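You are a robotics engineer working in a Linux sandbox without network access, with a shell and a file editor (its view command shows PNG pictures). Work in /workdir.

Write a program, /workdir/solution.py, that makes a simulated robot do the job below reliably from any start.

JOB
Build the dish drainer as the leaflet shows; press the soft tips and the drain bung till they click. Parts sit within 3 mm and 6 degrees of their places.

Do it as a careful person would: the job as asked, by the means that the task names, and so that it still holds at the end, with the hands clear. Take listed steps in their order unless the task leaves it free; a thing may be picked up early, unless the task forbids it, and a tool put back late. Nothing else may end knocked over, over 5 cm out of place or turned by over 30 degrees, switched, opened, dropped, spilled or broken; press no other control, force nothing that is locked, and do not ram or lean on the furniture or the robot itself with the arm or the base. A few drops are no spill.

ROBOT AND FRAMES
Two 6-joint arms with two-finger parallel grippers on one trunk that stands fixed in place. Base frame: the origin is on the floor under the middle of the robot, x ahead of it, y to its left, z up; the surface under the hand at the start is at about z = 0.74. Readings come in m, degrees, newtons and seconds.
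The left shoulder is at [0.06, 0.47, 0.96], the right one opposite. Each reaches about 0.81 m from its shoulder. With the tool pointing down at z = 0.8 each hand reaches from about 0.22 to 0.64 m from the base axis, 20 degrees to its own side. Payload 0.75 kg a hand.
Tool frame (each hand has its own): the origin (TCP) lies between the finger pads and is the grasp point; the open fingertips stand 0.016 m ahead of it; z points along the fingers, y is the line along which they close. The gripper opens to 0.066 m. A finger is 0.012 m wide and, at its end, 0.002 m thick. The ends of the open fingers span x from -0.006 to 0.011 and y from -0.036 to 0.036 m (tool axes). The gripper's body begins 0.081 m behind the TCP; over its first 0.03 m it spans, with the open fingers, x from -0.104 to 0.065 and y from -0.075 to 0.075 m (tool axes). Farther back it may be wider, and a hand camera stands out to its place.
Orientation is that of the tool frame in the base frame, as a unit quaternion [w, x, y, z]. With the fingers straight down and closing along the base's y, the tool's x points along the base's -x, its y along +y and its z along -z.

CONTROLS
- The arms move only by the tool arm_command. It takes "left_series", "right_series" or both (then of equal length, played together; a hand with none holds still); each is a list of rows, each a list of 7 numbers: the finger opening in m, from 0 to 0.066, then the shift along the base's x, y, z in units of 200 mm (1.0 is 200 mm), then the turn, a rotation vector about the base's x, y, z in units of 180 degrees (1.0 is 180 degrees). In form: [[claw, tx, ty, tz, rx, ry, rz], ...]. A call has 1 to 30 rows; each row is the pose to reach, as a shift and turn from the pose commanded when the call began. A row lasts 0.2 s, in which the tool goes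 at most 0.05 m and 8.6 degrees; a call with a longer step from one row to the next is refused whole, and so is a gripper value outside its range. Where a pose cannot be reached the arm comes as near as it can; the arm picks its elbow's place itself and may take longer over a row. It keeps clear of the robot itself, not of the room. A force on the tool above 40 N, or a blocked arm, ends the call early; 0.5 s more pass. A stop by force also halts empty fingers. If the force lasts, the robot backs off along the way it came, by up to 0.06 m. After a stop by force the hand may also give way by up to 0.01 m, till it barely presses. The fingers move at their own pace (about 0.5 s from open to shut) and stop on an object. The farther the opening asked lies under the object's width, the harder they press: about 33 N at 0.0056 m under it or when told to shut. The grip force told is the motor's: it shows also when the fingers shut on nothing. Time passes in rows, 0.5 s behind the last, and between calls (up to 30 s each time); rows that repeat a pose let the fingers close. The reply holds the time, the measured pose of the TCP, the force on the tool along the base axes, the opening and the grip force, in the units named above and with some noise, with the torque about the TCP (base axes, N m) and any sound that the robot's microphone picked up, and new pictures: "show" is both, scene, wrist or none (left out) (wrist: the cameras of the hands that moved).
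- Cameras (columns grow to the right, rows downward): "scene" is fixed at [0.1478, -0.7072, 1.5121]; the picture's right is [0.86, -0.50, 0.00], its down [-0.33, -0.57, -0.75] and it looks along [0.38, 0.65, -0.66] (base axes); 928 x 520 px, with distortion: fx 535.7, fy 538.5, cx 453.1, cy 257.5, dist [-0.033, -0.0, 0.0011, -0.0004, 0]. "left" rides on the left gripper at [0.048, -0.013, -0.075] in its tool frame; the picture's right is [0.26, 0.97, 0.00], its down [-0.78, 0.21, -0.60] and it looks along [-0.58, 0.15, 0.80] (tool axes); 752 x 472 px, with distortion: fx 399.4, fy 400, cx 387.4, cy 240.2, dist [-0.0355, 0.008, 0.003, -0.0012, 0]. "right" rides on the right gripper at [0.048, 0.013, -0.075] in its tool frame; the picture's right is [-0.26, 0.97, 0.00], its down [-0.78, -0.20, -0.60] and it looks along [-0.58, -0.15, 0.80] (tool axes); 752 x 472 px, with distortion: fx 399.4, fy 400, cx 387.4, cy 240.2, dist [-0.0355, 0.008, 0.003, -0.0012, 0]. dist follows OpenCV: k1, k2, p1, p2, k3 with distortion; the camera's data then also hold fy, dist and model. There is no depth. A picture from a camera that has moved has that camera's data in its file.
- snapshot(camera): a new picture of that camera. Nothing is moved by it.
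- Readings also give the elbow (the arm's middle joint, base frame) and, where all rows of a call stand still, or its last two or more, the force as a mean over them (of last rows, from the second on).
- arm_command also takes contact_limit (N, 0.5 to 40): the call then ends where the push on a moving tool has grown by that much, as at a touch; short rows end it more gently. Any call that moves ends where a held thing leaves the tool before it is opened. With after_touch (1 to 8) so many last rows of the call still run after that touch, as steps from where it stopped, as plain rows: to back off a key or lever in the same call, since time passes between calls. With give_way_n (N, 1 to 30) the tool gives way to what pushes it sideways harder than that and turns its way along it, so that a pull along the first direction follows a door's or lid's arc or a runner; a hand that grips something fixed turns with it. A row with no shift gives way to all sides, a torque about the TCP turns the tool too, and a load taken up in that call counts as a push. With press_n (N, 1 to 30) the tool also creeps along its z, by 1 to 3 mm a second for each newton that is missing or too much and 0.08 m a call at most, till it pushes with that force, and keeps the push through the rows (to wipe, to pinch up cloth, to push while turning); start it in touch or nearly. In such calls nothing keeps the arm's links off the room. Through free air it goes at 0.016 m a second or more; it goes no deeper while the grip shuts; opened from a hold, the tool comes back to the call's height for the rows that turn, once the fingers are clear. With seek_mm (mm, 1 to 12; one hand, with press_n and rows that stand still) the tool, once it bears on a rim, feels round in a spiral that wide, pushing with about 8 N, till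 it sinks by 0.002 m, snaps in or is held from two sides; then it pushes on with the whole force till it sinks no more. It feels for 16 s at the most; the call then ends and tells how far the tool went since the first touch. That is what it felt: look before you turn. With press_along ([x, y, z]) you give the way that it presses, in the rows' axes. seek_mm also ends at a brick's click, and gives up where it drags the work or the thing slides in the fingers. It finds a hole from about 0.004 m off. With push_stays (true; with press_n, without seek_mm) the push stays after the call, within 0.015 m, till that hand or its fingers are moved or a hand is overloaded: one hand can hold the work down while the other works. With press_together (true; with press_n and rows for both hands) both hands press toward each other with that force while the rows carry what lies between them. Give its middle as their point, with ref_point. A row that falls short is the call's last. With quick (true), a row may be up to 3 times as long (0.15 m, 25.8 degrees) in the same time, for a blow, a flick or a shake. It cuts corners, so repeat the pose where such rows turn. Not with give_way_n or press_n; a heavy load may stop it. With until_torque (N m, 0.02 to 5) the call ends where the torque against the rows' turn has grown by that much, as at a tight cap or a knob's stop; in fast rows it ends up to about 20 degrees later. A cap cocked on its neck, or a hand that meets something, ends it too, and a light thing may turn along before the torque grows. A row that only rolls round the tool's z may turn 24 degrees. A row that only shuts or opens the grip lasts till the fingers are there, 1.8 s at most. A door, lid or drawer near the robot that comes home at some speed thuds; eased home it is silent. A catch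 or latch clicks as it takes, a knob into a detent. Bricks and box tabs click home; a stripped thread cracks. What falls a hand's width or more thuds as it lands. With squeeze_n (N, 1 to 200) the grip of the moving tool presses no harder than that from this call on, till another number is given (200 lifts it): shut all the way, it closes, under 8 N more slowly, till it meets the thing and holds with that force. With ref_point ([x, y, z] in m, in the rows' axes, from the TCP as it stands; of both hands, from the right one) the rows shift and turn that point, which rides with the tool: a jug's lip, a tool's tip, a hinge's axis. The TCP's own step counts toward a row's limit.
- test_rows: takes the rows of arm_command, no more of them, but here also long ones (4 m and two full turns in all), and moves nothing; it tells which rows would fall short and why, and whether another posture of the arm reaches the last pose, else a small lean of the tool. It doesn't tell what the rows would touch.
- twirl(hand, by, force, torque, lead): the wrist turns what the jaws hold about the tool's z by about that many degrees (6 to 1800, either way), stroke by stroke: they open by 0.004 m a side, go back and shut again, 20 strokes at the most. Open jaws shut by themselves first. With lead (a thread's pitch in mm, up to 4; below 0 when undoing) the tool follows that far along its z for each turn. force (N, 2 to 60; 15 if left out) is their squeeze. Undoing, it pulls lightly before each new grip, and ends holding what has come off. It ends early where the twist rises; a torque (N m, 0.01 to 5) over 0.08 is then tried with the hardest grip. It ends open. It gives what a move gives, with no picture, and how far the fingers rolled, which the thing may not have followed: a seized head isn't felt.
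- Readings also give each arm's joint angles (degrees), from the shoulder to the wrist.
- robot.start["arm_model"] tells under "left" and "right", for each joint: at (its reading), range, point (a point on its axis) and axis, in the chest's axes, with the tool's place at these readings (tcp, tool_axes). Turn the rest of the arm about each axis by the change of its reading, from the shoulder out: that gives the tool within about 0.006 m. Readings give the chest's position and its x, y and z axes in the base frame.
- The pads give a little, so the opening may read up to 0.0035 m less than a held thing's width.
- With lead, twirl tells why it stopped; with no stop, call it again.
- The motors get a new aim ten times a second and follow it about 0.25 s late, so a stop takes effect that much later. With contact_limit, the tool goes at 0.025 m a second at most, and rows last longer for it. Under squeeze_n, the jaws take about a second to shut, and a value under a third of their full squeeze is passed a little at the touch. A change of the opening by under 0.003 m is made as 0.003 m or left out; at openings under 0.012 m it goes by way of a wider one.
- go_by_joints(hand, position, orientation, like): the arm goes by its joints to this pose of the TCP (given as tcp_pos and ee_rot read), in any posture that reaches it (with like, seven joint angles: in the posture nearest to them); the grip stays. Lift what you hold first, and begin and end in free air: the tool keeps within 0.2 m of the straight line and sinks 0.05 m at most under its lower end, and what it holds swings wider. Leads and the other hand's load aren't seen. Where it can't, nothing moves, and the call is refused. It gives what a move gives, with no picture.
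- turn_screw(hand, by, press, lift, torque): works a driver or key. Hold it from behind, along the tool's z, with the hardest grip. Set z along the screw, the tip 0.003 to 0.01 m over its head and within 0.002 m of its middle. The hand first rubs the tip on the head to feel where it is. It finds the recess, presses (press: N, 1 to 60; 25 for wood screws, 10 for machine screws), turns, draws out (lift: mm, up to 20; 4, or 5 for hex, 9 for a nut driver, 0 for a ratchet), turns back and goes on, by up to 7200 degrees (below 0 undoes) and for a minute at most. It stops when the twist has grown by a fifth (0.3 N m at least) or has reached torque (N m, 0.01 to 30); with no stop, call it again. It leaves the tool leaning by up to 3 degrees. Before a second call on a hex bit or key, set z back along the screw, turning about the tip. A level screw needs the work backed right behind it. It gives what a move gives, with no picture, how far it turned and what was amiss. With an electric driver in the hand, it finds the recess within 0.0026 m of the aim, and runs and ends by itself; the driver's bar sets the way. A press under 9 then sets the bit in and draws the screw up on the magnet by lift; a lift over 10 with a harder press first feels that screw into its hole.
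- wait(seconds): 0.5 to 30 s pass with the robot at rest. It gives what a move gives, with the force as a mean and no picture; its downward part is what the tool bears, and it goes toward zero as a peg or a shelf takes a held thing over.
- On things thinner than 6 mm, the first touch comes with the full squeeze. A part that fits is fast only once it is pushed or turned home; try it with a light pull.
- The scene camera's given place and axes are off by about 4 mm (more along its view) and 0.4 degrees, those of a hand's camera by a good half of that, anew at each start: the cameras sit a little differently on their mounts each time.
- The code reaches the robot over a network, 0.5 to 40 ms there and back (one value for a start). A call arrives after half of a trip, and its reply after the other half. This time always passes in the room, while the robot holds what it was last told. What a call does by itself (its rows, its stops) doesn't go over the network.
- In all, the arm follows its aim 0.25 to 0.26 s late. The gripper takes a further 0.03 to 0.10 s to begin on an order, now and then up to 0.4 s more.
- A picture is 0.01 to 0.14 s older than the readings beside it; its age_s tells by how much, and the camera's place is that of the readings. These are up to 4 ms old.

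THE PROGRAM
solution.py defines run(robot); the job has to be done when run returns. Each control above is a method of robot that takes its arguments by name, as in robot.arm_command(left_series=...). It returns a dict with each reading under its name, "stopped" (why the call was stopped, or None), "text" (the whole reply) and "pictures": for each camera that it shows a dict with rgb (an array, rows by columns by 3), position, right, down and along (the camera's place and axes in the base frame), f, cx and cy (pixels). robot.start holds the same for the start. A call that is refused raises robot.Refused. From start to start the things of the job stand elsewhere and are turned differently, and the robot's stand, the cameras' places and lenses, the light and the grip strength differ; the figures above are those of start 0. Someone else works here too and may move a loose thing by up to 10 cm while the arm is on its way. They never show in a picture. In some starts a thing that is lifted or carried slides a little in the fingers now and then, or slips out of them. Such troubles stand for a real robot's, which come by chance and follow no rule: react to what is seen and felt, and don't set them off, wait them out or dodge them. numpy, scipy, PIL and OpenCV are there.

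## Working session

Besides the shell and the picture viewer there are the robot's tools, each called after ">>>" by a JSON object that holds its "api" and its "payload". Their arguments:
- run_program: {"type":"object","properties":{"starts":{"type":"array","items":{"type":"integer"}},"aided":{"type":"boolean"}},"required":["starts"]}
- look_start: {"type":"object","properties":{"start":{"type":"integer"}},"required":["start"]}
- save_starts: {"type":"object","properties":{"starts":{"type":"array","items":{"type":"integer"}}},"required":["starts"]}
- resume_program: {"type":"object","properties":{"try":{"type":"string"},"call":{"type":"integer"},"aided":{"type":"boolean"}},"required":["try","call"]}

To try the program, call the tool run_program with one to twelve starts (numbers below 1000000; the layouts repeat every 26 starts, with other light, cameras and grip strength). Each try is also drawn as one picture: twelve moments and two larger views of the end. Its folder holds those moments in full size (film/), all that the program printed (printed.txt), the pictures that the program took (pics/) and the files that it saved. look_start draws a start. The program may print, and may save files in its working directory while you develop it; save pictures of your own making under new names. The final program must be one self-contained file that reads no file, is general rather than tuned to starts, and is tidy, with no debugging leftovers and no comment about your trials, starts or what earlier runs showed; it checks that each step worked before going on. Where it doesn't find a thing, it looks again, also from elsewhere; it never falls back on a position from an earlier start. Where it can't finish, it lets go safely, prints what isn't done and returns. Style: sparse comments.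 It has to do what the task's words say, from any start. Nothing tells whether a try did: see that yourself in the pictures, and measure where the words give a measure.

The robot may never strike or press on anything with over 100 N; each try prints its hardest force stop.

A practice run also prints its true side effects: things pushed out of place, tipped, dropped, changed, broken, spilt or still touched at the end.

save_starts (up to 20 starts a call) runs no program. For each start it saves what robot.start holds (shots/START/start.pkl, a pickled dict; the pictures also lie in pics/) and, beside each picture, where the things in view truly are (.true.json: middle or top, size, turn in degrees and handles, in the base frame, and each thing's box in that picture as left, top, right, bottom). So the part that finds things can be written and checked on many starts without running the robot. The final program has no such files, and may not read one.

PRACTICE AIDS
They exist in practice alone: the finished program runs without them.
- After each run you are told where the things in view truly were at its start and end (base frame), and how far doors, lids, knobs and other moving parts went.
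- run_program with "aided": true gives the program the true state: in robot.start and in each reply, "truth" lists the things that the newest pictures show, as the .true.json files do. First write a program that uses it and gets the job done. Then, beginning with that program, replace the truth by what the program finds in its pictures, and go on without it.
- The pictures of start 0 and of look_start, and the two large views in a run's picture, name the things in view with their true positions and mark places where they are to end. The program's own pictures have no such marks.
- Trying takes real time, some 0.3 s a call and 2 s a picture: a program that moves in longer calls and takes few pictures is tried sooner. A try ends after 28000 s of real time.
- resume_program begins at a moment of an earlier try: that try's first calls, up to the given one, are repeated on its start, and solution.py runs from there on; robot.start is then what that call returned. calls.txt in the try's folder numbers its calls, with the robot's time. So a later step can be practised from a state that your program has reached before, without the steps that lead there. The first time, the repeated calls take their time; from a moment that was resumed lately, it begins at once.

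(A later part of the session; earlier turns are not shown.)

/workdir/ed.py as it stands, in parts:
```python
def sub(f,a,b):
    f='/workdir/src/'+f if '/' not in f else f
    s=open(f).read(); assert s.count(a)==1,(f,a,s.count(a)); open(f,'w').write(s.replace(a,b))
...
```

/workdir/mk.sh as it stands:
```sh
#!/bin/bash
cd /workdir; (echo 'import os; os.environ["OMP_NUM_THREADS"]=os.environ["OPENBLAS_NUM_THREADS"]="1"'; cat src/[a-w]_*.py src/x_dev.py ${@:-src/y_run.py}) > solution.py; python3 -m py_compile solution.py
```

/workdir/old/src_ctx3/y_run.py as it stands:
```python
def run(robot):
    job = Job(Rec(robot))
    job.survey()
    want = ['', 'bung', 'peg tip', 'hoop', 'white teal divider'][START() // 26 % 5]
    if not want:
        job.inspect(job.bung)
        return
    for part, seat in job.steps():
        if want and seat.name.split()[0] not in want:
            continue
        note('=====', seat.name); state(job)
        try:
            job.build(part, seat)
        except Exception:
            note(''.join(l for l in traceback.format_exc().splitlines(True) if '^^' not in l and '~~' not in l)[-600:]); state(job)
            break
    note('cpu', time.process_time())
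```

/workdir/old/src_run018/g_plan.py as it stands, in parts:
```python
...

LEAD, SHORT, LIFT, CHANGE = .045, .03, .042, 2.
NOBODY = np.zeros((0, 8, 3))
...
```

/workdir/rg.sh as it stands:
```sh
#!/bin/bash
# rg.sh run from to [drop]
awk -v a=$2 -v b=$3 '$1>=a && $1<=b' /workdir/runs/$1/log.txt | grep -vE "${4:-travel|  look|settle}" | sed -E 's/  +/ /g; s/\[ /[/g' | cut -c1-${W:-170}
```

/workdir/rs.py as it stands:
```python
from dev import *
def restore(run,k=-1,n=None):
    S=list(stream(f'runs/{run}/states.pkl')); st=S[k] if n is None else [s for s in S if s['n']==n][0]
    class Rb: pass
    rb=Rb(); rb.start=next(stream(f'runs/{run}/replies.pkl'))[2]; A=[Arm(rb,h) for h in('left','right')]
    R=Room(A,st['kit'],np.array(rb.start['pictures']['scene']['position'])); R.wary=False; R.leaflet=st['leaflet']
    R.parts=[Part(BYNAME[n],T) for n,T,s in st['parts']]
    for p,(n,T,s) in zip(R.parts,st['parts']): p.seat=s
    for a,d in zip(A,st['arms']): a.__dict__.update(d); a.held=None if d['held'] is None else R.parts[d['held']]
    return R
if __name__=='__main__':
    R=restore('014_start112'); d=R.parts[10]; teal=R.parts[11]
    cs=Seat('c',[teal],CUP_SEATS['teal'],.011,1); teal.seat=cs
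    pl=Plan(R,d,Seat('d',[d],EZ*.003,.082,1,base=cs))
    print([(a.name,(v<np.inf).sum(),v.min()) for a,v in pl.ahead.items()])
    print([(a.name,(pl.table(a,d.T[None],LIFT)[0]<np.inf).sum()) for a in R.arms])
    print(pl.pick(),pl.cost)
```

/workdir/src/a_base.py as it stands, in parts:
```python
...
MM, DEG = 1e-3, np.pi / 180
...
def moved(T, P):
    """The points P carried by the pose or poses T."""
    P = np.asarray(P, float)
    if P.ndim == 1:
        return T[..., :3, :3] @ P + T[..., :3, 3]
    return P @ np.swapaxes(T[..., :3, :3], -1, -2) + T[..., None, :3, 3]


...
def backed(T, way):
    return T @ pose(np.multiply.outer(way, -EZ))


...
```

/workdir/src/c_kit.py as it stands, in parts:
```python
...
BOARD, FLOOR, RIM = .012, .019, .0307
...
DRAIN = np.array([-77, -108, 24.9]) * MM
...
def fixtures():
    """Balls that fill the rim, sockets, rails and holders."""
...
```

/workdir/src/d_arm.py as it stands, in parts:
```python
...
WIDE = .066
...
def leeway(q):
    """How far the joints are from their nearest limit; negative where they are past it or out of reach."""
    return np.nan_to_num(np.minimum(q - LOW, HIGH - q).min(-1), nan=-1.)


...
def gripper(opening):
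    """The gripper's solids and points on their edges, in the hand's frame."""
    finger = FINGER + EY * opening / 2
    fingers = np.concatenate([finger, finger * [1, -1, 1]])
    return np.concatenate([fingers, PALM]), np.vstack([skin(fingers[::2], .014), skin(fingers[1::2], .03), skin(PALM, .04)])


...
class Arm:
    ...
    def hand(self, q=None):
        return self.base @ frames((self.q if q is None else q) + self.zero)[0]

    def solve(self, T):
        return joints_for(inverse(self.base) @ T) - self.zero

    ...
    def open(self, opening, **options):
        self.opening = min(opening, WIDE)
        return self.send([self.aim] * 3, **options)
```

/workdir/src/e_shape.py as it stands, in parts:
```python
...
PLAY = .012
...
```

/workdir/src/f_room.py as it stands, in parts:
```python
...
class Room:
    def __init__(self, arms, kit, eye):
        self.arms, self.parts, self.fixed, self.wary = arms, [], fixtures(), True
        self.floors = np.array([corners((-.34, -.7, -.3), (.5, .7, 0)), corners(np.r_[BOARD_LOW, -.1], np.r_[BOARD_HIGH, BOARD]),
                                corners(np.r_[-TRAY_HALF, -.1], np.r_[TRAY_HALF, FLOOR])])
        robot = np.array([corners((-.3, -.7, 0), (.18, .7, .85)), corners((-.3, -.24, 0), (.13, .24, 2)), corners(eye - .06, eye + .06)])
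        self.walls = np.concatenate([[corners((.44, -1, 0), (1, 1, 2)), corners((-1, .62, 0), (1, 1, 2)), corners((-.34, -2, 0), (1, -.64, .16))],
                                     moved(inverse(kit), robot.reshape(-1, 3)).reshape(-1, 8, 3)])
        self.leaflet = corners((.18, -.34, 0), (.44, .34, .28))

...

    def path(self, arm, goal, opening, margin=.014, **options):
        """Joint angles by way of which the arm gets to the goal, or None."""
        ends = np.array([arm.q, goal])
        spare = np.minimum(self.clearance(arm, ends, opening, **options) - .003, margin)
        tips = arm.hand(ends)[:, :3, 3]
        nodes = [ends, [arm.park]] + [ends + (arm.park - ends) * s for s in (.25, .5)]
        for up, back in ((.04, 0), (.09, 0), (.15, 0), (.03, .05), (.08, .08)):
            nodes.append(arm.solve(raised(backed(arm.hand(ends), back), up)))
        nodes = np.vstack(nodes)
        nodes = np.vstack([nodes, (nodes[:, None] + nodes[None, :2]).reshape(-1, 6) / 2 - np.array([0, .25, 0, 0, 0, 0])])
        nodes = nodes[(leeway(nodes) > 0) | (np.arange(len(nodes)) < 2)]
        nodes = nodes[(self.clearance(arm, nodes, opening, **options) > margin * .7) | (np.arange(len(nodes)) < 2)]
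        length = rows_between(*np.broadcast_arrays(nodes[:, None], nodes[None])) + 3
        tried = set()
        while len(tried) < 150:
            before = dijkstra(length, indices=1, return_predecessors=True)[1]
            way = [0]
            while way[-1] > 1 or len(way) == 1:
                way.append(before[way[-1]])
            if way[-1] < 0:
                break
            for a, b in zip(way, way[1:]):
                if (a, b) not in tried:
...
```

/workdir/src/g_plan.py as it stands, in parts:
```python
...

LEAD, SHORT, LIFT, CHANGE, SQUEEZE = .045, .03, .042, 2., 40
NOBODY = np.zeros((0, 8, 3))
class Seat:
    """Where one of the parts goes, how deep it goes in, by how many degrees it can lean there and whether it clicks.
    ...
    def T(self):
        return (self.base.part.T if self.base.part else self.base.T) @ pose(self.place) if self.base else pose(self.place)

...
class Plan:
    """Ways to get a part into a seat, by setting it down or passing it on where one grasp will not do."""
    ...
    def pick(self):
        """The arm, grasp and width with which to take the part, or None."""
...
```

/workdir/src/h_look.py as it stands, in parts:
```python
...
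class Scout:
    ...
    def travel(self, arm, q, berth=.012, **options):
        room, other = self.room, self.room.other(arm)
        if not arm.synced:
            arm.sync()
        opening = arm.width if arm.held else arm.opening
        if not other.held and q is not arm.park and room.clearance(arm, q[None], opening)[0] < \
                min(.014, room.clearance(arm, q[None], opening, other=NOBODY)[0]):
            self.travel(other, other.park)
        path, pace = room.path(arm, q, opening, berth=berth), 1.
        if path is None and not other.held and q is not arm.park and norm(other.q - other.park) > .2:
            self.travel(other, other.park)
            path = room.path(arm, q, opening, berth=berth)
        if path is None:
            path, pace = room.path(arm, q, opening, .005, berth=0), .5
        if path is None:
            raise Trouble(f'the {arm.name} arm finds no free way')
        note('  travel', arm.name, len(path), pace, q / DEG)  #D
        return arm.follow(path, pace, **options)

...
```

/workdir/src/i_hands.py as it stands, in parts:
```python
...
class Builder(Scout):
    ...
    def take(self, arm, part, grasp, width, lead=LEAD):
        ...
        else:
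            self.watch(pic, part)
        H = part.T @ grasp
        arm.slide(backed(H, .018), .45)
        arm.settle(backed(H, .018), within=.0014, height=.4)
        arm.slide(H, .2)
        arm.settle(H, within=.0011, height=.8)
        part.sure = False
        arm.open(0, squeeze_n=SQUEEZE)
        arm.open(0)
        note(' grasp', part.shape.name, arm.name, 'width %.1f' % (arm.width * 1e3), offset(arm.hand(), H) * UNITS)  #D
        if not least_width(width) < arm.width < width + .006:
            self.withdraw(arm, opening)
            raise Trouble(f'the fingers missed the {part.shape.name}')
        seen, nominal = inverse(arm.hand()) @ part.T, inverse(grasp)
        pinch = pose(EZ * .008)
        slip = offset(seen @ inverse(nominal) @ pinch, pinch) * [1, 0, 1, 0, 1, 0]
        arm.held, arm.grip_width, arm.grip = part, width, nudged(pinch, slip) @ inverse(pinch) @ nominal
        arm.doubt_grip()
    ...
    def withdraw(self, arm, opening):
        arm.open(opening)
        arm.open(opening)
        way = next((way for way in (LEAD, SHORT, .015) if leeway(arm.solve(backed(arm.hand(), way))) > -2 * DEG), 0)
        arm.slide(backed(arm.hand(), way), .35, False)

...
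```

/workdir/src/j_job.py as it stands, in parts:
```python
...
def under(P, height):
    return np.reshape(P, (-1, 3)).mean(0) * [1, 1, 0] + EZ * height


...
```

```bash
cd /workdir && cat ed.py && python3 - <<'E'
from ed import *
sub('src/f_room.py','''    def path(self, arm, goal, opening, margin=.014, **options):
        """Joint angles by way of which the arm gets to the goal, or None."""''','''    def path(self, arm, goal, opening, margin=.014, scatter=0, **options):
        """Joint angles by way of which the arm gets to the goal, or None. It may try so many random ones near each end."""''')
sub('src/f_room.py','''        nodes = [ends, [arm.park]] + [ends + (arm.park - ends) * s for s in (.25, .5)]
''','''        nodes = [ends, [arm.park]] + [ends + (arm.park - ends) * s for s in (.25, .5, np.array([0, .5, .3, 0, 0, 0]))]
''')
sub('src/f_room.py','''        nodes = nodes[(leeway(nodes) > 0) | (np.arange(len(nodes)) < 2)]
''','''        scattered = ends + self.dice.normal([0, -.15, 0, 0, 0, 0], [.25, .2, .2, .4, .3, .7], (scatter, 2, 6))
        nodes = np.vstack([nodes, scattered.reshape(-1, 6)])
        nodes = nodes[(leeway(nodes) > 0) | (np.arange(len(nodes)) < 2)]
''')
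sub('src/f_room.py','while len(tried) < 150:','while len(tried) < 150 + 5 * scatter:')
sub('src/f_room.py','''        self.arms, self.parts, self.fixed, self.wary = arms, [], fixtures(), True
''','''        self.arms, self.parts, self.fixed, self.wary, self.dice = arms, [], fixtures(), True, np.random.default_rng(0)
''')
sub('src/h_look.py','''        if path is None:
            path, pace = room.path(arm, q, opening, .005, berth=0), .5
''','''        if path is None:
            path = room.path(arm, q, opening, scatter=25, berth=berth)
        if path is None:
            path, pace = room.path(arm, q, opening, .005, 25, berth=0), .5
''')
sub('src/i_hands.py','''        arm.open(0, squeeze_n=SQUEEZE)
        arm.open(0)
''','''        for squeeze in (7, 40):
            arm.open(0, squeeze_n=squeeze)
''')
sub('src/g_plan.py','LEAD, SHORT, LIFT, CHANGE, SQUEEZE = .045, .03, .042, 2., 40','LEAD, SHORT, LIFT, CHANGE = .045, .03, .042, 2.')
sub('src/i_hands.py','''        arm.open(opening)
        arm.open(opening)
''','''        for width in (min(arm.width + .004, opening), opening, opening):
            arm.open(width)
''')
E
cat > t.py <<'E'
from rs import *
R=restore('020_start108',n=33); a=R.arms[0]; b=R.parts[16]
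s=Seat('b',[b],under(DRAIN,FLOOR+.0005),.0055,.5,True)
pl=Plan(R,b,s); arm,g,w=pl.pick(); print(arm.name,pl.cost,w)
q=arm.solve(backed(b.T@g,LEAD)); print(q/DEG)
op=min(w+PLAY,WIDE)
for sc in (0,25,25,25):
    t=time.time(); p=R.path(arm,q,op,scatter=sc); print(p and np.array(p)/DEG, time.time()-t)
Q=np.linspace(arm.q,arm.park,10); H=arm.hand(Q[3]); P=moved(H,gripper(.03)[1]); print(P.min(0),P.max(0))
E
python3 t.py
```

```text
def sub(f,a,b):
    f='/workdir/src/'+f if '/' not in f else f
    s=open(f).read(); assert s.count(a)==1,(f,a,s.count(a)); open(f,'w').write(s.replace(a,b))
def cut(f,a,b,new):
    f='/workdir/src/'+f if '/' not in f else f
    s=open(f).read(); assert s.count(a)==1,(f,a,s.count(a)); i=s.index(a); j=s.index(b,i+1) if b else len(s); open(f,'w').write(s[:i]+new+s[j:])
left 3.523614704033954 0.018000000000000002
[-9.08 54.59 56.27 17.76 88.06 47.3 ]
None 0.48250770568847656
[[   6.34   25.67   75.54  -20.6    66.38 -130.68]
 [  -9.08   54.59   56.27   17.76   88.06   47.3 ]] 0.11012935638427734
[[  5.    33.67  39.8  -35.68  70.62 -90.71]
 [ -9.08  54.59  56.27  17.76  88.06  47.3 ]] 0.25142526626586914
[[   6.56   34.71   76.21  -28.2    66.35 -129.79]
 [  -9.08   54.59   56.27   17.76   88.06   47.3 ]] 0.1266317367553711
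[-0.1   0.44  0.18] [0.06 0.64 0.42]
```

```bash
cd /workdir && ./mk.sh
```

```text
(no output)
```

>>> {"api": "run_program", "payload": {"starts": [122,123,124,125,126,127,128,129]}}

```text
start 122: the program ran to its end; ended at 1317 s after 725 calls; force stops 0; side effects: none; picture: runs/021_start122/film.png
truly, at the start (base frame, m): plate hoop middle [0.568, 0.418, 0.798], turned -90.0 degrees; plate hoop middle [0.568, 0.382, 0.798], turned -90.0 degrees; plate hoop middle [0.568, 0.346, 0.798], turned -90.0 degrees; plate hoop middle [0.568, 0.31, 0.798], turned -90.0 degrees; plate hoop middle [0.568, 0.274, 0.798], turned -90.0 degrees; plate hoop middle [0.568, 0.238, 0.798], turned -90.0 degrees; bamboo peg middle [0.583, -0.152, 0.802], turned 90.0 degrees; bamboo peg middle [0.583, -0.202, 0.802], turned 90.0 degrees; bamboo peg middle [0.583, -0.252, 0.802], turned 90.0 degrees; bamboo peg middle [0.583, -0.302, 0.802], turned 90.0 degrees; white cutlery cup middle [0.76, -0.258, 0.794], turned 5.0 degrees; teal cutlery cup middle [0.725, -0.119, 0.794], turned -9.0 degrees; orange cup divider middle [0.708, 0.343, 0.803], turned -90.0 degrees; soft peg tip middle [0.551, -0.242, 0.762], turned -159.0 degrees; soft peg tip middle [0.626, -0.254, 0.762], turned 178.0 degrees; soft peg tip middle [0.494, -0.264, 0.762], turned 14.0 degrees
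truly, at the end (base frame, m): plate hoop middle [0.556, 0.018, 0.804], turned -90.0 degrees; plate hoop middle [0.556, 0.05, 0.804], turned -90.0 degrees; plate hoop middle [0.556, 0.082, 0.804], turned -90.0 degrees; plate hoop middle [0.556, 0.112, 0.804], turned -90.0 degrees; plate hoop middle [0.556, 0.144, 0.804], turned -90.0 degrees; plate hoop middle [0.556, 0.178, 0.804], turned -90.0 degrees; bamboo peg middle [0.646, 0.121, 0.808], turned -121.0 degrees; bamboo peg middle [0.646, 0.069, 0.808], turned -105.0 degrees; bamboo peg middle [0.646, 0.173, 0.808], turned -90.0 degrees; bamboo peg middle [0.646, 0.017, 0.808], turned 61.0 degrees; white cutlery cup middle [0.631, -0.055, 0.8], turned 0.0 degrees; teal cutlery cup middle [0.725, -0.119, 0.794], turned -9.0 degrees; orange cup divider middle [0.708, 0.343, 0.803], turned -90.0 degrees; soft peg tip middle [0.646, 0.121, 0.855], turned -60.0 degrees; soft peg tip middle [0.646, 0.173, 0.855], turned -61.0 degrees; soft peg tip middle [0.646, 0.069, 0.855], turned 130.0 degrees
Trouble: the teal cup cannot be taken
Trouble: the teal cup cannot be taken
Trouble: the teal cup cannot be taken
Trouble: the teal cup cannot be taken
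Trouble: the teal cup cannot be taken
Trouble: the teal cup cannot be taken
Trouble: the teal cup cannot be taken
Trouble: the teal cup cannot be taken
Trouble: the teal cup cannot be taken
Trouble: the teal cup cannot be taken
Trouble: the teal cup cannot be taken
Trouble: the teal cup cannot be taken
Trouble: the teal cup cannot be taken
Trouble: the teal cup cannot be taken
Not done: the teal cup, the divider

start 123: the program ran to its end; ended at 1313 s after 744 calls; force stops 0; side effects: none; picture: runs/021_start123/film.png
truly, at the start (base frame, m): plate hoop middle [0.518, 0.368, 0.798], turned -90.0 degrees; plate hoop middle [0.518, 0.332, 0.798], turned -90.0 degrees; plate hoop middle [0.518, 0.296, 0.798], turned -90.0 degrees; plate hoop middle [0.518, 0.26, 0.798], turned -90.0 degrees; plate hoop middle [0.518, 0.224, 0.798], turned -90.0 degrees; plate hoop middle [0.518, 0.188, 0.798], turned -90.0 degrees; bamboo peg middle [0.533, -0.202, 0.802], turned 90.0 degrees; bamboo peg middle [0.533, -0.252, 0.802], turned 90.0 degrees; bamboo peg middle [0.533, -0.302, 0.802], turned 90.0 degrees; bamboo peg middle [0.533, -0.352, 0.802], turned 90.0 degrees; white cutlery cup middle [0.677, -0.159, 0.794], turned -123.0 degrees; teal cutlery cup middle [0.761, -0.289, 0.782], turned -100.0 degrees; orange cup divider middle [0.658, 0.293, 0.803], turned -90.0 degrees; soft peg tip middle [0.498, -0.265, 0.762], turned 45.0 degrees; soft peg tip middle [0.397, -0.061, 0.75], turned 61.0 degrees; soft peg tip middle [0.563, -0.338, 0.762], turned 53.0 degrees
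truly, at the end (base frame, m): plate hoop middle [0.507, -0.031, 0.804], turned -90.0 degrees; plate hoop middle [0.506, 0.001, 0.804], turned -90.0 degrees; plate hoop middle [0.507, 0.033, 0.804], turned -90.0 degrees; plate hoop middle [0.507, 0.065, 0.804], turned -90.0 degrees; plate hoop middle [0.506, 0.097, 0.804], turned -90.0 degrees; plate hoop middle [0.507, 0.129, 0.804], turned -90.0 degrees; bamboo peg middle [0.596, 0.072, 0.808], turned 151.0 degrees; bamboo peg middle [0.597, 0.02, 0.808], turned 164.0 degrees; bamboo peg middle [0.596, 0.124, 0.808], turned -75.0 degrees; bamboo peg middle [0.597, -0.032, 0.808], turned 60.0 degrees; white cutlery cup middle [0.582, -0.104, 0.8], turned -90.0 degrees; teal cutlery cup middle [0.511, -0.105, 0.8], turned -91.0 degrees; orange cup divider middle [0.511, -0.105, 0.813], turned 89.0 degrees; soft peg tip middle [0.597, 0.02, 0.855], turned 121.0 degrees; soft peg tip middle [0.596, 0.072, 0.855], turned -165.0 degrees; soft peg tip middle [0.596, 0.124, 0.855], turned 168.0 degrees
The dish drainer is built.

start 124: the program ran to its end; ended at 1402 s after 801 calls; force stops 0; side effects: none; picture: runs/021_start124/film.png
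truly, at the start (base frame, m): plate hoop middle [0.518, 0.368, 0.798], turned -90.0 degrees; plate hoop middle [0.518, 0.332, 0.798], turned -90.0 degrees; plate hoop middle [0.518, 0.296, 0.798], turned -90.0 degrees; plate hoop middle [0.518, 0.26, 0.798], turned -90.0 degrees; plate hoop middle [0.518, 0.224, 0.798], turned -90.0 degrees; plate hoop middle [0.518, 0.188, 0.798], turned -90.0 degrees; bamboo peg middle [0.533, -0.202, 0.802], turned 90.0 degrees; bamboo peg middle [0.533, -0.252, 0.802], turned 90.0 degrees; bamboo peg middle [0.533, -0.302, 0.802], turned 90.0 degrees; bamboo peg middle [0.533, -0.352, 0.802], turned 90.0 degrees; white cutlery cup middle [0.624, -0.213, 0.794], turned -13.0 degrees; teal cutlery cup middle [0.676, -0.392, 0.794], turned 36.0 degrees; orange cup divider middle [0.658, 0.293, 0.803], turned -90.0 degrees; soft peg tip middle [0.414, -0.251, 0.762], turned -18.0 degrees; soft peg tip middle [0.437, -0.359, 0.762], turned -148.0 degrees; soft peg tip middle [0.362, -0.201, 0.749], turned -5.0 degrees
truly, at the end (base frame, m): plate hoop middle [0.507, -0.035, 0.804], turned -90.0 degrees; plate hoop middle [0.507, 0.0, 0.804], turned -90.0 degrees; plate hoop middle [0.507, 0.032, 0.804], turned -90.0 degrees; plate hoop middle [0.507, 0.061, 0.804], turned -90.0 degrees; plate hoop middle [0.507, 0.095, 0.804], turned -90.0 degrees; plate hoop middle [0.507, 0.128, 0.804], turned -90.0 degrees; bamboo peg middle [0.597, 0.07, 0.808], turned 150.0 degrees; bamboo peg middle [0.597, 0.018, 0.808], turned 165.0 degrees; bamboo peg middle [0.597, 0.122, 0.808], turned -16.0 degrees; bamboo peg middle [0.597, -0.033, 0.808], turned 58.0 degrees; white cutlery cup middle [0.581, -0.106, 0.8], turned 90.0 degrees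; teal cutlery cup middle [0.511, -0.105, 0.8], turned 90.0 degrees; orange cup divider middle [0.511, -0.105, 0.813], turned 90.0 degrees; soft peg tip middle [0.597, 0.122, 0.855], turned 52.0 degrees; soft peg tip middle [0.597, 0.07, 0.855], turned 121.0 degrees; soft peg tip middle [0.597, -0.033, 0.855], turned 18.0 degrees
The dish drainer is built.

start 125: the program ran to its end; ended at 1359 s after 732 calls; force stops 0; side effects: none; picture: runs/021_start125/film.png
truly, at the start (base frame, m): plate hoop middle [0.518, 0.368, 0.798], turned -90.0 degrees; plate hoop middle [0.518, 0.332, 0.798], turned -90.0 degrees; plate hoop middle [0.518, 0.296, 0.798], turned -90.0 degrees; plate hoop middle [0.518, 0.26, 0.798], turned -90.0 degrees; plate hoop middle [0.518, 0.224, 0.798], turned -90.0 degrees; plate hoop middle [0.518, 0.188, 0.798], turned -90.0 degrees; bamboo peg middle [0.533, -0.202, 0.802], turned 90.0 degrees; bamboo peg middle [0.533, -0.252, 0.802], turned 90.0 degrees; bamboo peg middle [0.533, -0.302, 0.802], turned 90.0 degrees; bamboo peg middle [0.533, -0.352, 0.802], turned 90.0 degrees; white cutlery cup middle [0.637, -0.434, 0.788], turned -132.0 degrees; teal cutlery cup middle [0.683, -0.225, 0.794], turned 172.0 degrees; orange cup divider middle [0.658, 0.293, 0.803], turned -90.0 degrees; soft peg tip middle [0.429, -0.247, 0.762], turned -31.0 degrees; soft peg tip middle [0.574, -0.393, 0.762], turned -66.0 degrees; soft peg tip middle [0.477, -0.355, 0.762], turned 90.0 degrees
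truly, at the end (base frame, m): plate hoop middle [0.506, -0.032, 0.804], turned -90.0 degrees; plate hoop middle [0.506, 0.0, 0.804], turned -90.0 degrees; plate hoop middle [0.506, 0.03, 0.804], turned -90.0 degrees; plate hoop middle [0.506, 0.064, 0.804], turned -90.0 degrees; plate hoop middle [0.506, 0.096, 0.804], turned -90.0 degrees; plate hoop middle [0.506, 0.128, 0.804], turned -90.0 degrees; bamboo peg middle [0.596, 0.071, 0.808], turned 135.0 degrees; bamboo peg middle [0.596, 0.019, 0.808], turned 165.0 degrees; bamboo peg middle [0.596, 0.123, 0.808], turned -75.0 degrees; bamboo peg middle [0.596, -0.033, 0.808], turned 180.0 degrees; white cutlery cup middle [0.58, -0.105, 0.8], turned -90.0 degrees; teal cutlery cup middle [0.51, -0.105, 0.8], turned 89.0 degrees; orange cup divider middle [0.511, -0.104, 0.813], turned 88.0 degrees; soft peg tip middle [0.666, -0.051, 0.762], turned -146.0 degrees; soft peg tip middle [0.596, 0.071, 0.855], turned 67.0 degrees; soft peg tip middle [0.596, 0.123, 0.855], turned 75.0 degrees
Trouble: the bung cannot be taken
Trouble: the bung cannot be taken
Trouble: the bung cannot be taken
Trouble: the bung cannot be taken
Trouble: the bung cannot be taken
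Trouble: the bung cannot be taken
Trouble: the bung cannot be taken
Trouble: the tip cannot be taken
Trouble: the tip cannot be taken
Trouble: the tip cannot be taken
Trouble: the tip cannot be taken
Trouble: the tip cannot be taken
Trouble: the tip cannot be taken
Trouble: the tip cannot be taken
Trouble: the tip cannot be taken
Trouble: the tip cannot be taken
Trouble: the tip cannot be taken
Trouble: the tip cannot be taken
Trouble: the bung cannot be taken
Trouble: the bung cannot be taken
Trouble: the bung cannot be taken
Trouble: the bung cannot be taken
Trouble: the tip cannot be taken
Trouble: the tip cannot be taken
Trouble: the tip cannot be taken
Trouble: the tip cannot be taken
Trouble: the bung cannot be taken
Trouble: the bung cannot be taken
Trouble: the tip cannot be taken
Trouble: the tip cannot be taken
Not done: the drain bung, the tip on peg 4

start 126: the program ran to its end; ended at 1346 s after 756 calls; force stops 0; side effects: none; picture: runs/021_start126/film.png
truly, at the start (base frame, m): plate hoop middle [0.518, 0.368, 0.798], turned -90.0 degrees; plate hoop middle [0.518, 0.332, 0.798], turned -90.0 degrees; plate hoop middle [0.518, 0.296, 0.798], turned -90.0 degrees; plate hoop middle [0.518, 0.26, 0.798], turned -90.0 degrees; plate hoop middle [0.518, 0.224, 0.798], turned -90.0 degrees; plate hoop middle [0.518, 0.188, 0.798], turned -90.0 degrees; bamboo peg middle [0.533, -0.202, 0.802], turned 90.0 degrees; bamboo peg middle [0.533, -0.252, 0.802], turned 90.0 degrees; bamboo peg middle [0.533, -0.302, 0.802], turned 90.0 degrees; bamboo peg middle [0.533, -0.352, 0.802], turned 90.0 degrees; white cutlery cup middle [0.754, -0.34, 0.79], turned 52.0 degrees; teal cutlery cup middle [0.616, -0.199, 0.794],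 turned 178.0 degrees; orange cup divider middle [0.658, 0.293, 0.803], turned -90.0 degrees; soft peg tip middle [0.5, -0.318, 0.762], turned 106.0 degrees; soft peg tip middle [0.369, -0.388, 0.75], turned -115.0 degrees; soft peg tip middle [0.396, -0.099, 0.75], turned 163.0 degrees
truly, at the end (base frame, m): plate hoop middle [0.506, -0.032, 0.804], turned -90.0 degrees; plate hoop middle [0.506, 0.0, 0.804], turned -90.0 degrees; plate hoop middle [0.506, 0.032, 0.804], turned -90.0 degrees; plate hoop middle [0.506, 0.061, 0.804], turned -90.0 degrees; plate hoop middle [0.506, 0.093, 0.804], turned -90.0 degrees; plate hoop middle [0.506, 0.127, 0.804], turned -90.0 degrees; bamboo peg middle [0.596, 0.071, 0.808], turned 165.0 degrees; bamboo peg middle [0.596, 0.123, 0.808], turned -15.0 degrees; bamboo peg middle [0.596, -0.033, 0.808], turned 61.0 degrees; white cutlery cup middle [0.581, -0.105, 0.8], turned 90.0 degrees; teal cutlery cup middle [0.511, -0.105, 0.8], turned 90.0 degrees; orange cup divider middle [0.511, -0.105, 0.813], turned 88.0 degrees; soft peg tip middle [0.596, 0.123, 0.855], turned -147.0 degrees; soft peg tip middle [0.596, -0.033, 0.855], turned -59.0 degrees; soft peg tip middle [0.596, 0.019, 0.855], turned -133.0 degrees; orange drain bung middle [0.451, -0.105, 0.771], turned 162.0 degrees
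The dish drainer is built.

start 127: the program ran to its end; ended at 1488 s after 811 calls; force stops 0; side effects: none; picture: runs/021_start127/film.png
truly, at the start (base frame, m): plate hoop middle [0.518, 0.418, 0.798], turned -90.0 degrees; plate hoop middle [0.518, 0.382, 0.798], turned -90.0 degrees; plate hoop middle [0.518, 0.346, 0.798], turned -90.0 degrees; plate hoop middle [0.518, 0.31, 0.798], turned -90.0 degrees; plate hoop middle [0.518, 0.274, 0.798], turned -90.0 degrees; plate hoop middle [0.518, 0.238, 0.798], turned -90.0 degrees; bamboo peg middle [0.533, -0.152, 0.802], turned 90.0 degrees; bamboo peg middle [0.533, -0.202, 0.802], turned 90.0 degrees; bamboo peg middle [0.533, -0.252, 0.802], turned 90.0 degrees; bamboo peg middle [0.533, -0.302, 0.802], turned 90.0 degrees; white cutlery cup middle [0.589, -0.382, 0.782], turned 9.0 degrees; teal cutlery cup middle [0.701, -0.217, 0.794], turned 171.0 degrees; orange cup divider middle [0.658, 0.343, 0.803], turned -90.0 degrees; soft peg tip middle [0.682, 0.091, 0.762], turned 10.0 degrees; soft peg tip middle [0.571, -0.147, 0.762], turned 19.0 degrees; soft peg tip middle [0.473, -0.145, 0.762], turned -61.0 degrees
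truly, at the end (base frame, m): plate hoop middle [0.506, 0.016, 0.804], turned -90.0 degrees; plate hoop middle [0.506, 0.05, 0.804], turned -90.0 degrees; plate hoop middle [0.505, 0.081, 0.804], turned -90.0 degrees; plate hoop middle [0.505, 0.112, 0.804], turned -90.0 degrees; plate hoop middle [0.506, 0.146, 0.804], turned -90.0 degrees; plate hoop middle [0.506, 0.178, 0.804], turned -90.0 degrees; bamboo peg middle [0.596, 0.12, 0.808], turned -90.0 degrees; bamboo peg middle [0.596, 0.068, 0.808], turned 133.0 degrees; bamboo peg middle [0.595, 0.173, 0.808], turned -44.0 degrees; bamboo peg middle [0.595, 0.016, 0.808], turned 180.0 degrees; white cutlery cup middle [0.58, -0.055, 0.8], turned 180.0 degrees; teal cutlery cup middle [0.509, -0.056, 0.8], turned 90.0 degrees; orange cup divider middle [0.509, -0.056, 0.813], turned 90.0 degrees; soft peg tip middle [0.596, 0.068, 0.855], turned 15.0 degrees; soft peg tip middle [0.595, 0.016, 0.855], turned 76.0 degrees; soft peg tip middle [0.595, 0.173, 0.855], turned 1.0 degrees
The dish drainer is built.

start 128: the program ran to its end; ended at 1287 s after 713 calls; force stops 0; side effects: none; picture: runs/021_start128/film.png
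truly, at the start (base frame, m): plate hoop middle [0.518, 0.368, 0.798], turned -90.0 degrees; plate hoop middle [0.518, 0.332, 0.798], turned -90.0 degrees; plate hoop middle [0.518, 0.296, 0.798], turned -90.0 degrees; plate hoop middle [0.518, 0.26, 0.798], turned -90.0 degrees; plate hoop middle [0.518, 0.224, 0.798], turned -90.0 degrees; plate hoop middle [0.518, 0.188, 0.798], turned -90.0 degrees; bamboo peg middle [0.533, -0.202, 0.802], turned 90.0 degrees; bamboo peg middle [0.533, -0.252, 0.802], turned 90.0 degrees; bamboo peg middle [0.533, -0.302, 0.802], turned 90.0 degrees; bamboo peg middle [0.533, -0.352, 0.802], turned 90.0 degrees; white cutlery cup middle [0.669, -0.312, 0.794], turned 138.0 degrees; teal cutlery cup middle [0.598, -0.427, 0.788], turned 9.0 degrees; orange cup divider middle [0.658, 0.293, 0.803], turned -90.0 degrees; soft peg tip middle [0.58, -0.327, 0.762], turned 168.0 degrees; soft peg tip middle [0.462, -0.361, 0.762], turned -40.0 degrees; soft peg tip middle [0.468, -0.214, 0.762], turned 42.0 degrees
truly, at the end (base frame, m): plate hoop middle [0.506, -0.032, 0.804], turned -90.0 degrees; plate hoop middle [0.506, 0.0, 0.804], turned -90.0 degrees; plate hoop middle [0.506, 0.032, 0.804], turned -90.0 degrees; plate hoop middle [0.506, 0.064, 0.804], turned -90.0 degrees; plate hoop middle [0.506, 0.096, 0.804], turned -90.0 degrees; plate hoop middle [0.507, 0.128, 0.804], turned -90.0 degrees; bamboo peg middle [0.596, 0.071, 0.808], turned 135.0 degrees; bamboo peg middle [0.596, 0.019, 0.808], turned 165.0 degrees; bamboo peg middle [0.596, 0.123, 0.808], turned -121.0 degrees; bamboo peg middle [0.596, -0.033, 0.808], turned 180.0 degrees; white cutlery cup middle [0.58, -0.105, 0.8], turned -180.0 degrees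; teal cutlery cup middle [0.51, -0.104, 0.8], turned -90.0 degrees; orange cup divider middle [0.509, -0.104, 0.813], turned 89.0 degrees; soft peg tip middle [0.596, 0.019, 0.855], turned -105.0 degrees; soft peg tip middle [0.596, 0.123, 0.855], turned 77.0 degrees; soft peg tip middle [0.596, 0.071, 0.855], turned 21.0 degrees
Trouble: the left arm finds no free way
Trouble: the left arm finds no free way
Trouble: the teal cup is not where it was
The dish drainer is built.

start 129: the program ran to its end; ended at 1329 s after 719 calls; force stops 0; side effects: none; picture: runs/021_start129/film.png
truly, at the start (base frame, m): plate hoop middle [0.518, 0.368, 0.798], turned -90.0 degrees; plate hoop middle [0.518, 0.332, 0.798], turned -90.0 degrees; plate hoop middle [0.518, 0.296, 0.798], turned -90.0 degrees; plate hoop middle [0.518, 0.26, 0.798], turned -90.0 degrees; plate hoop middle [0.518, 0.224, 0.798], turned -90.0 degrees; plate hoop middle [0.518, 0.188, 0.798], turned -90.0 degrees; bamboo peg middle [0.533, -0.202, 0.802], turned 90.0 degrees; bamboo peg middle [0.533, -0.252, 0.802], turned 90.0 degrees; bamboo peg middle [0.533, -0.302, 0.802], turned 90.0 degrees; bamboo peg middle [0.533, -0.352, 0.802], turned 90.0 degrees; white cutlery cup middle [0.603, -0.339, 0.794], turned 41.0 degrees; teal cutlery cup middle [0.693, -0.153, 0.794], turned 179.0 degrees; orange cup divider middle [0.658, 0.293, 0.803], turned -90.0 degrees; soft peg tip middle [0.5, -0.316, 0.762], turned 10.0 degrees; soft peg tip middle [0.441, -0.347, 0.762], turned 103.0 degrees; soft peg tip middle [0.428, -0.385, 0.762], turned -91.0 degrees
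truly, at the end (base frame, m): plate hoop middle [0.507, -0.032, 0.804], turned -90.0 degrees; plate hoop middle [0.506, -0.001, 0.804], turned -90.0 degrees; plate hoop middle [0.507, 0.029, 0.804], turned -90.0 degrees; plate hoop middle [0.507, 0.064, 0.804], turned -90.0 degrees; plate hoop middle [0.507, 0.095, 0.804], turned -90.0 degrees; plate hoop middle [0.506, 0.128, 0.804], turned -90.0 degrees; bamboo peg middle [0.596, 0.071, 0.808], turned 151.0 degrees; bamboo peg middle [0.597, 0.019, 0.808], turned 165.0 degrees; bamboo peg middle [0.596, 0.122, 0.808], turned -74.0 degrees; bamboo peg middle [0.597, -0.033, 0.808], turned 180.0 degrees; white cutlery cup middle [0.581, -0.105, 0.8], turned 0.0 degrees; teal cutlery cup middle [0.511, -0.105, 0.8], turned 91.0 degrees; orange cup divider middle [0.511, -0.105, 0.813], turned 91.0 degrees; soft peg tip middle [0.597, -0.033, 0.855], turned 108.0 degrees; soft peg tip middle [0.596, 0.071, 0.855], turned -166.0 degrees; soft peg tip middle [0.597, 0.019, 0.855], turned -1.0 degrees
Trouble: the white cup is not where it was
The dish drainer is built.
```

```bash
cd /workdir; python3 sm.py 021 | cut -c1-220; ./rg.sh 021_start122 20 60 | grep -E "found|AHEAD|FETCH|=====" ; echo; ./rg.sh 021_start125 20 60 | head -40
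```

```text
start122  Bf_s! P>s P>s P>s Ps T_s T_s T_s Ts Hs Hs Hs Hs Hs Hs Ws C! C! C! C! C! C! C! C! C! C! C! C! C! 1317s ['the teal cup', 'the divider'] 
start123  Bf__s Ps Ps P>s Ps T_s Ts T_s Ts Hs Hs Hs Hs Hs Hs Ws Cs D>>s 1313s [] 
start124  Bf_>ss Ps Ps P>s Ps Ts Ts T_s Ts Hs Hs Hs Hs Hs Hs Wss Cs D>s 1402s [] 
start125  B?! B! B! B! B! B! B! Ps Ps P>>s Ps Ts Ts T! T! T! T! T_s T! T! T! T! T! T! T! Hs Hs Hs Hs Hs Hs Ws C_s D>s B! B! B! B! T! T! T! T! B! B! T! T! 1358s ['the drain bung', 'the tip on peg 4'] 
start126  B_s Ps Ps P>s Ps T_s Ts T_s T_s Hs Hs Hs Hs Hs Hs Wf_s Cs D>s 1346s [] 
start127  Bf__sf_ P>s Ps P>s Ps Ts Ts T_s Ts Hs Hs Hs Hs Hs Hs Ws C_ss D>s 1488s [] 
start128  Bf_s P! P! Ps Ps P>s Ps Ts T! T?s T_s Ts Hs Hs Hs Hs Hs Hs Ws Cs D>ss 1287s [] 
start129  Bf_s Ps Ps P! P?>s Ps Ts Ts T_s Ts Hs Hs Hs Hs Hs Hs Ws Cf_s D>s 1329s [] 
23 63| found teal cup (array([146.21, -172.51, 55.39]), array([0.03, 0.02, 1. ]))
23 63| found tip (array([-26.91, -294.64, 21.75]), array([0.02, -0.01, 1. ]))
23 63| found tip (array([-83.8 , -316.54, 21.01]), array([-0.02, 0.01, 1. ]))
23 63| found tip (array([47.96, -306.56, 22.42]), array([-0.03, 0. , 1. ]))
23 63| found tip (array([-84.81, -241.58, 21.99]), array([-0.03, 0.02, 1. ]))
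23 63| found bung (array([104.53, 261.95, 21.65]), array([-0.98, 0.21, 0.03]))
23 63| found white cup (array([181.98, -310.54, 55.32]), array([0.01, 0.01, 1. ]))
23 63| ===== the drain bung
26 76| FETCH bung left 4.9 [-17.32 66.92 32.97 9.74 70.43 146.6 ] [-0.88 -0.42 -0.2 ] [-14.95 2.88 26.26] 0.024

23 64| spot teal cup [159.3 -233.8 44. ] 2 (array([156.54, -226.45, 51.39]), array([0.03, -0.04, 1. ]), '0.56 117')
23 64| spot teal cup [224.3 -273.8 32. ] 3 (array([257.36, -253.55, 33.89]), array([-0.37, 0.05, 0.93]), '0.18 15')
23 64| spot teal cup [-60.7 -348.8 44. ] 3 (array([-34.19, -328.49, 54.88]), array([-0.03, -0.04, -1. ]), '0.08 5')
23 64| found teal cup (array([156.54, -226.45, 51.39]), array([0.03, -0.04, 1. ]))
23 64| spot tip [-98.16 -251.44 21.6 ] 3 (array([-98.91, -249.82, 21.89]), array([-0.01, 0.01, 1. ]), '0.98 53')
23 64| found tip (array([-98.91, -249.82, 21.89]), array([-0.01, 0.01, 1. ]))
23 64| spot tip [-53.16 -356.44 21.6 ] 3 (array([-51.11, -357.69, 21.97]), array([-0. , 0.02, 1. ]), '0.98 50')
23 64| found tip (array([-51.11, -357.69, 21.97]), array([-0. , 0.02, 1. ]))
23 64| spot tip [138.84 -53.44 21.6 ] 3 (array([138.11, -53.93, 22.53]), array([-0.04, -0.04, 1. ]), '1.00 37')
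23 64| found tip (array([138.11, -53.93, 22.53]), array([-0.04, -0.04, 1. ]))
23 64| spot tip [45.84 -395.44 21.6 ] 3 (array([45.52, -395.15, 22.42]), array([-0.06, 0.1 , 0.99]), '1.00 31')
23 64| found tip (array([45.52, -395.15, 22.42]), array([-0.06, 0.1 , 0.99]))
23 64| spot bung [175.37 122.92 21.6 ] 3 (array([176.2 , 122.56, 21.31]), array([0.73, 0.68, -0.04]), '1.00 45')
23 64| found bung (array([176.2 , 122.56, 21.31]), array([0.73, 0.68, -0.04]))
23 64| spot white cup [94.3 -413.8 32. ] 3 (array([109.05, -435.55, 51.04]), array([0.05, -0.13, 0.99]), '0.74 171')
23 64| found white cup (array([109.05, -435.55, 51.04]), array([0.05, -0.13, 0.99]))
23 64| ===== the drain bung
26 83| inspect bung [176.43 122.46 21.33] [0.71 0.7 0.01] share 0.46 rival 0.24 1
26 83| absent? bung 0.00 42.5
29 95| spot bung [148.37 50.92 21.6 ] 2 (array([150.42, 53.02, 21.77]), array([0.46, 0.89, -0.01]), '0.95 43')
29 95| found bung (array([150.42, 53.02, 21.77]), array([0.46, 0.89, -0.01]))
31 102| inspect bung [150.4 52.92 21.92] [0.46 0.89 -0.02] share 0.92 rival 0.63 1
31 102| TROUBLE the bung cannot be taken
33 105| ===== the drain bung
33 105| TROUBLE the bung cannot be taken
35 108| ===== the drain bung
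35 108| TROUBLE the bung cannot be taken
37 112| ===== the drain bung
37 112| TROUBLE the bung cannot be taken
39 115| ===== the drain bung
39 115| TROUBLE the bung cannot be taken
41 118| ===== the drain bung
41 118| TROUBLE the bung cannot be taken
43 122| ===== the drain bung
43 122| TROUBLE the bung cannot be taken
45 125| ===== peg 2
45 125| PICK peg right 2.0 [46.41 39.57 99.45 -92.9 54.18 132.12] [-0.91 0. -0.42] [-4.9 1.31 91.68]
47 130| confirm peg share 0.96 support 78 [0.34 0.05 0.61 0.5 1.1 -0. ]
57 143| grasp peg right width 8.6 [0.3 0.83 1.47 0.38 -0.37 0.05]
59 146| NEXT seat 1.5
```

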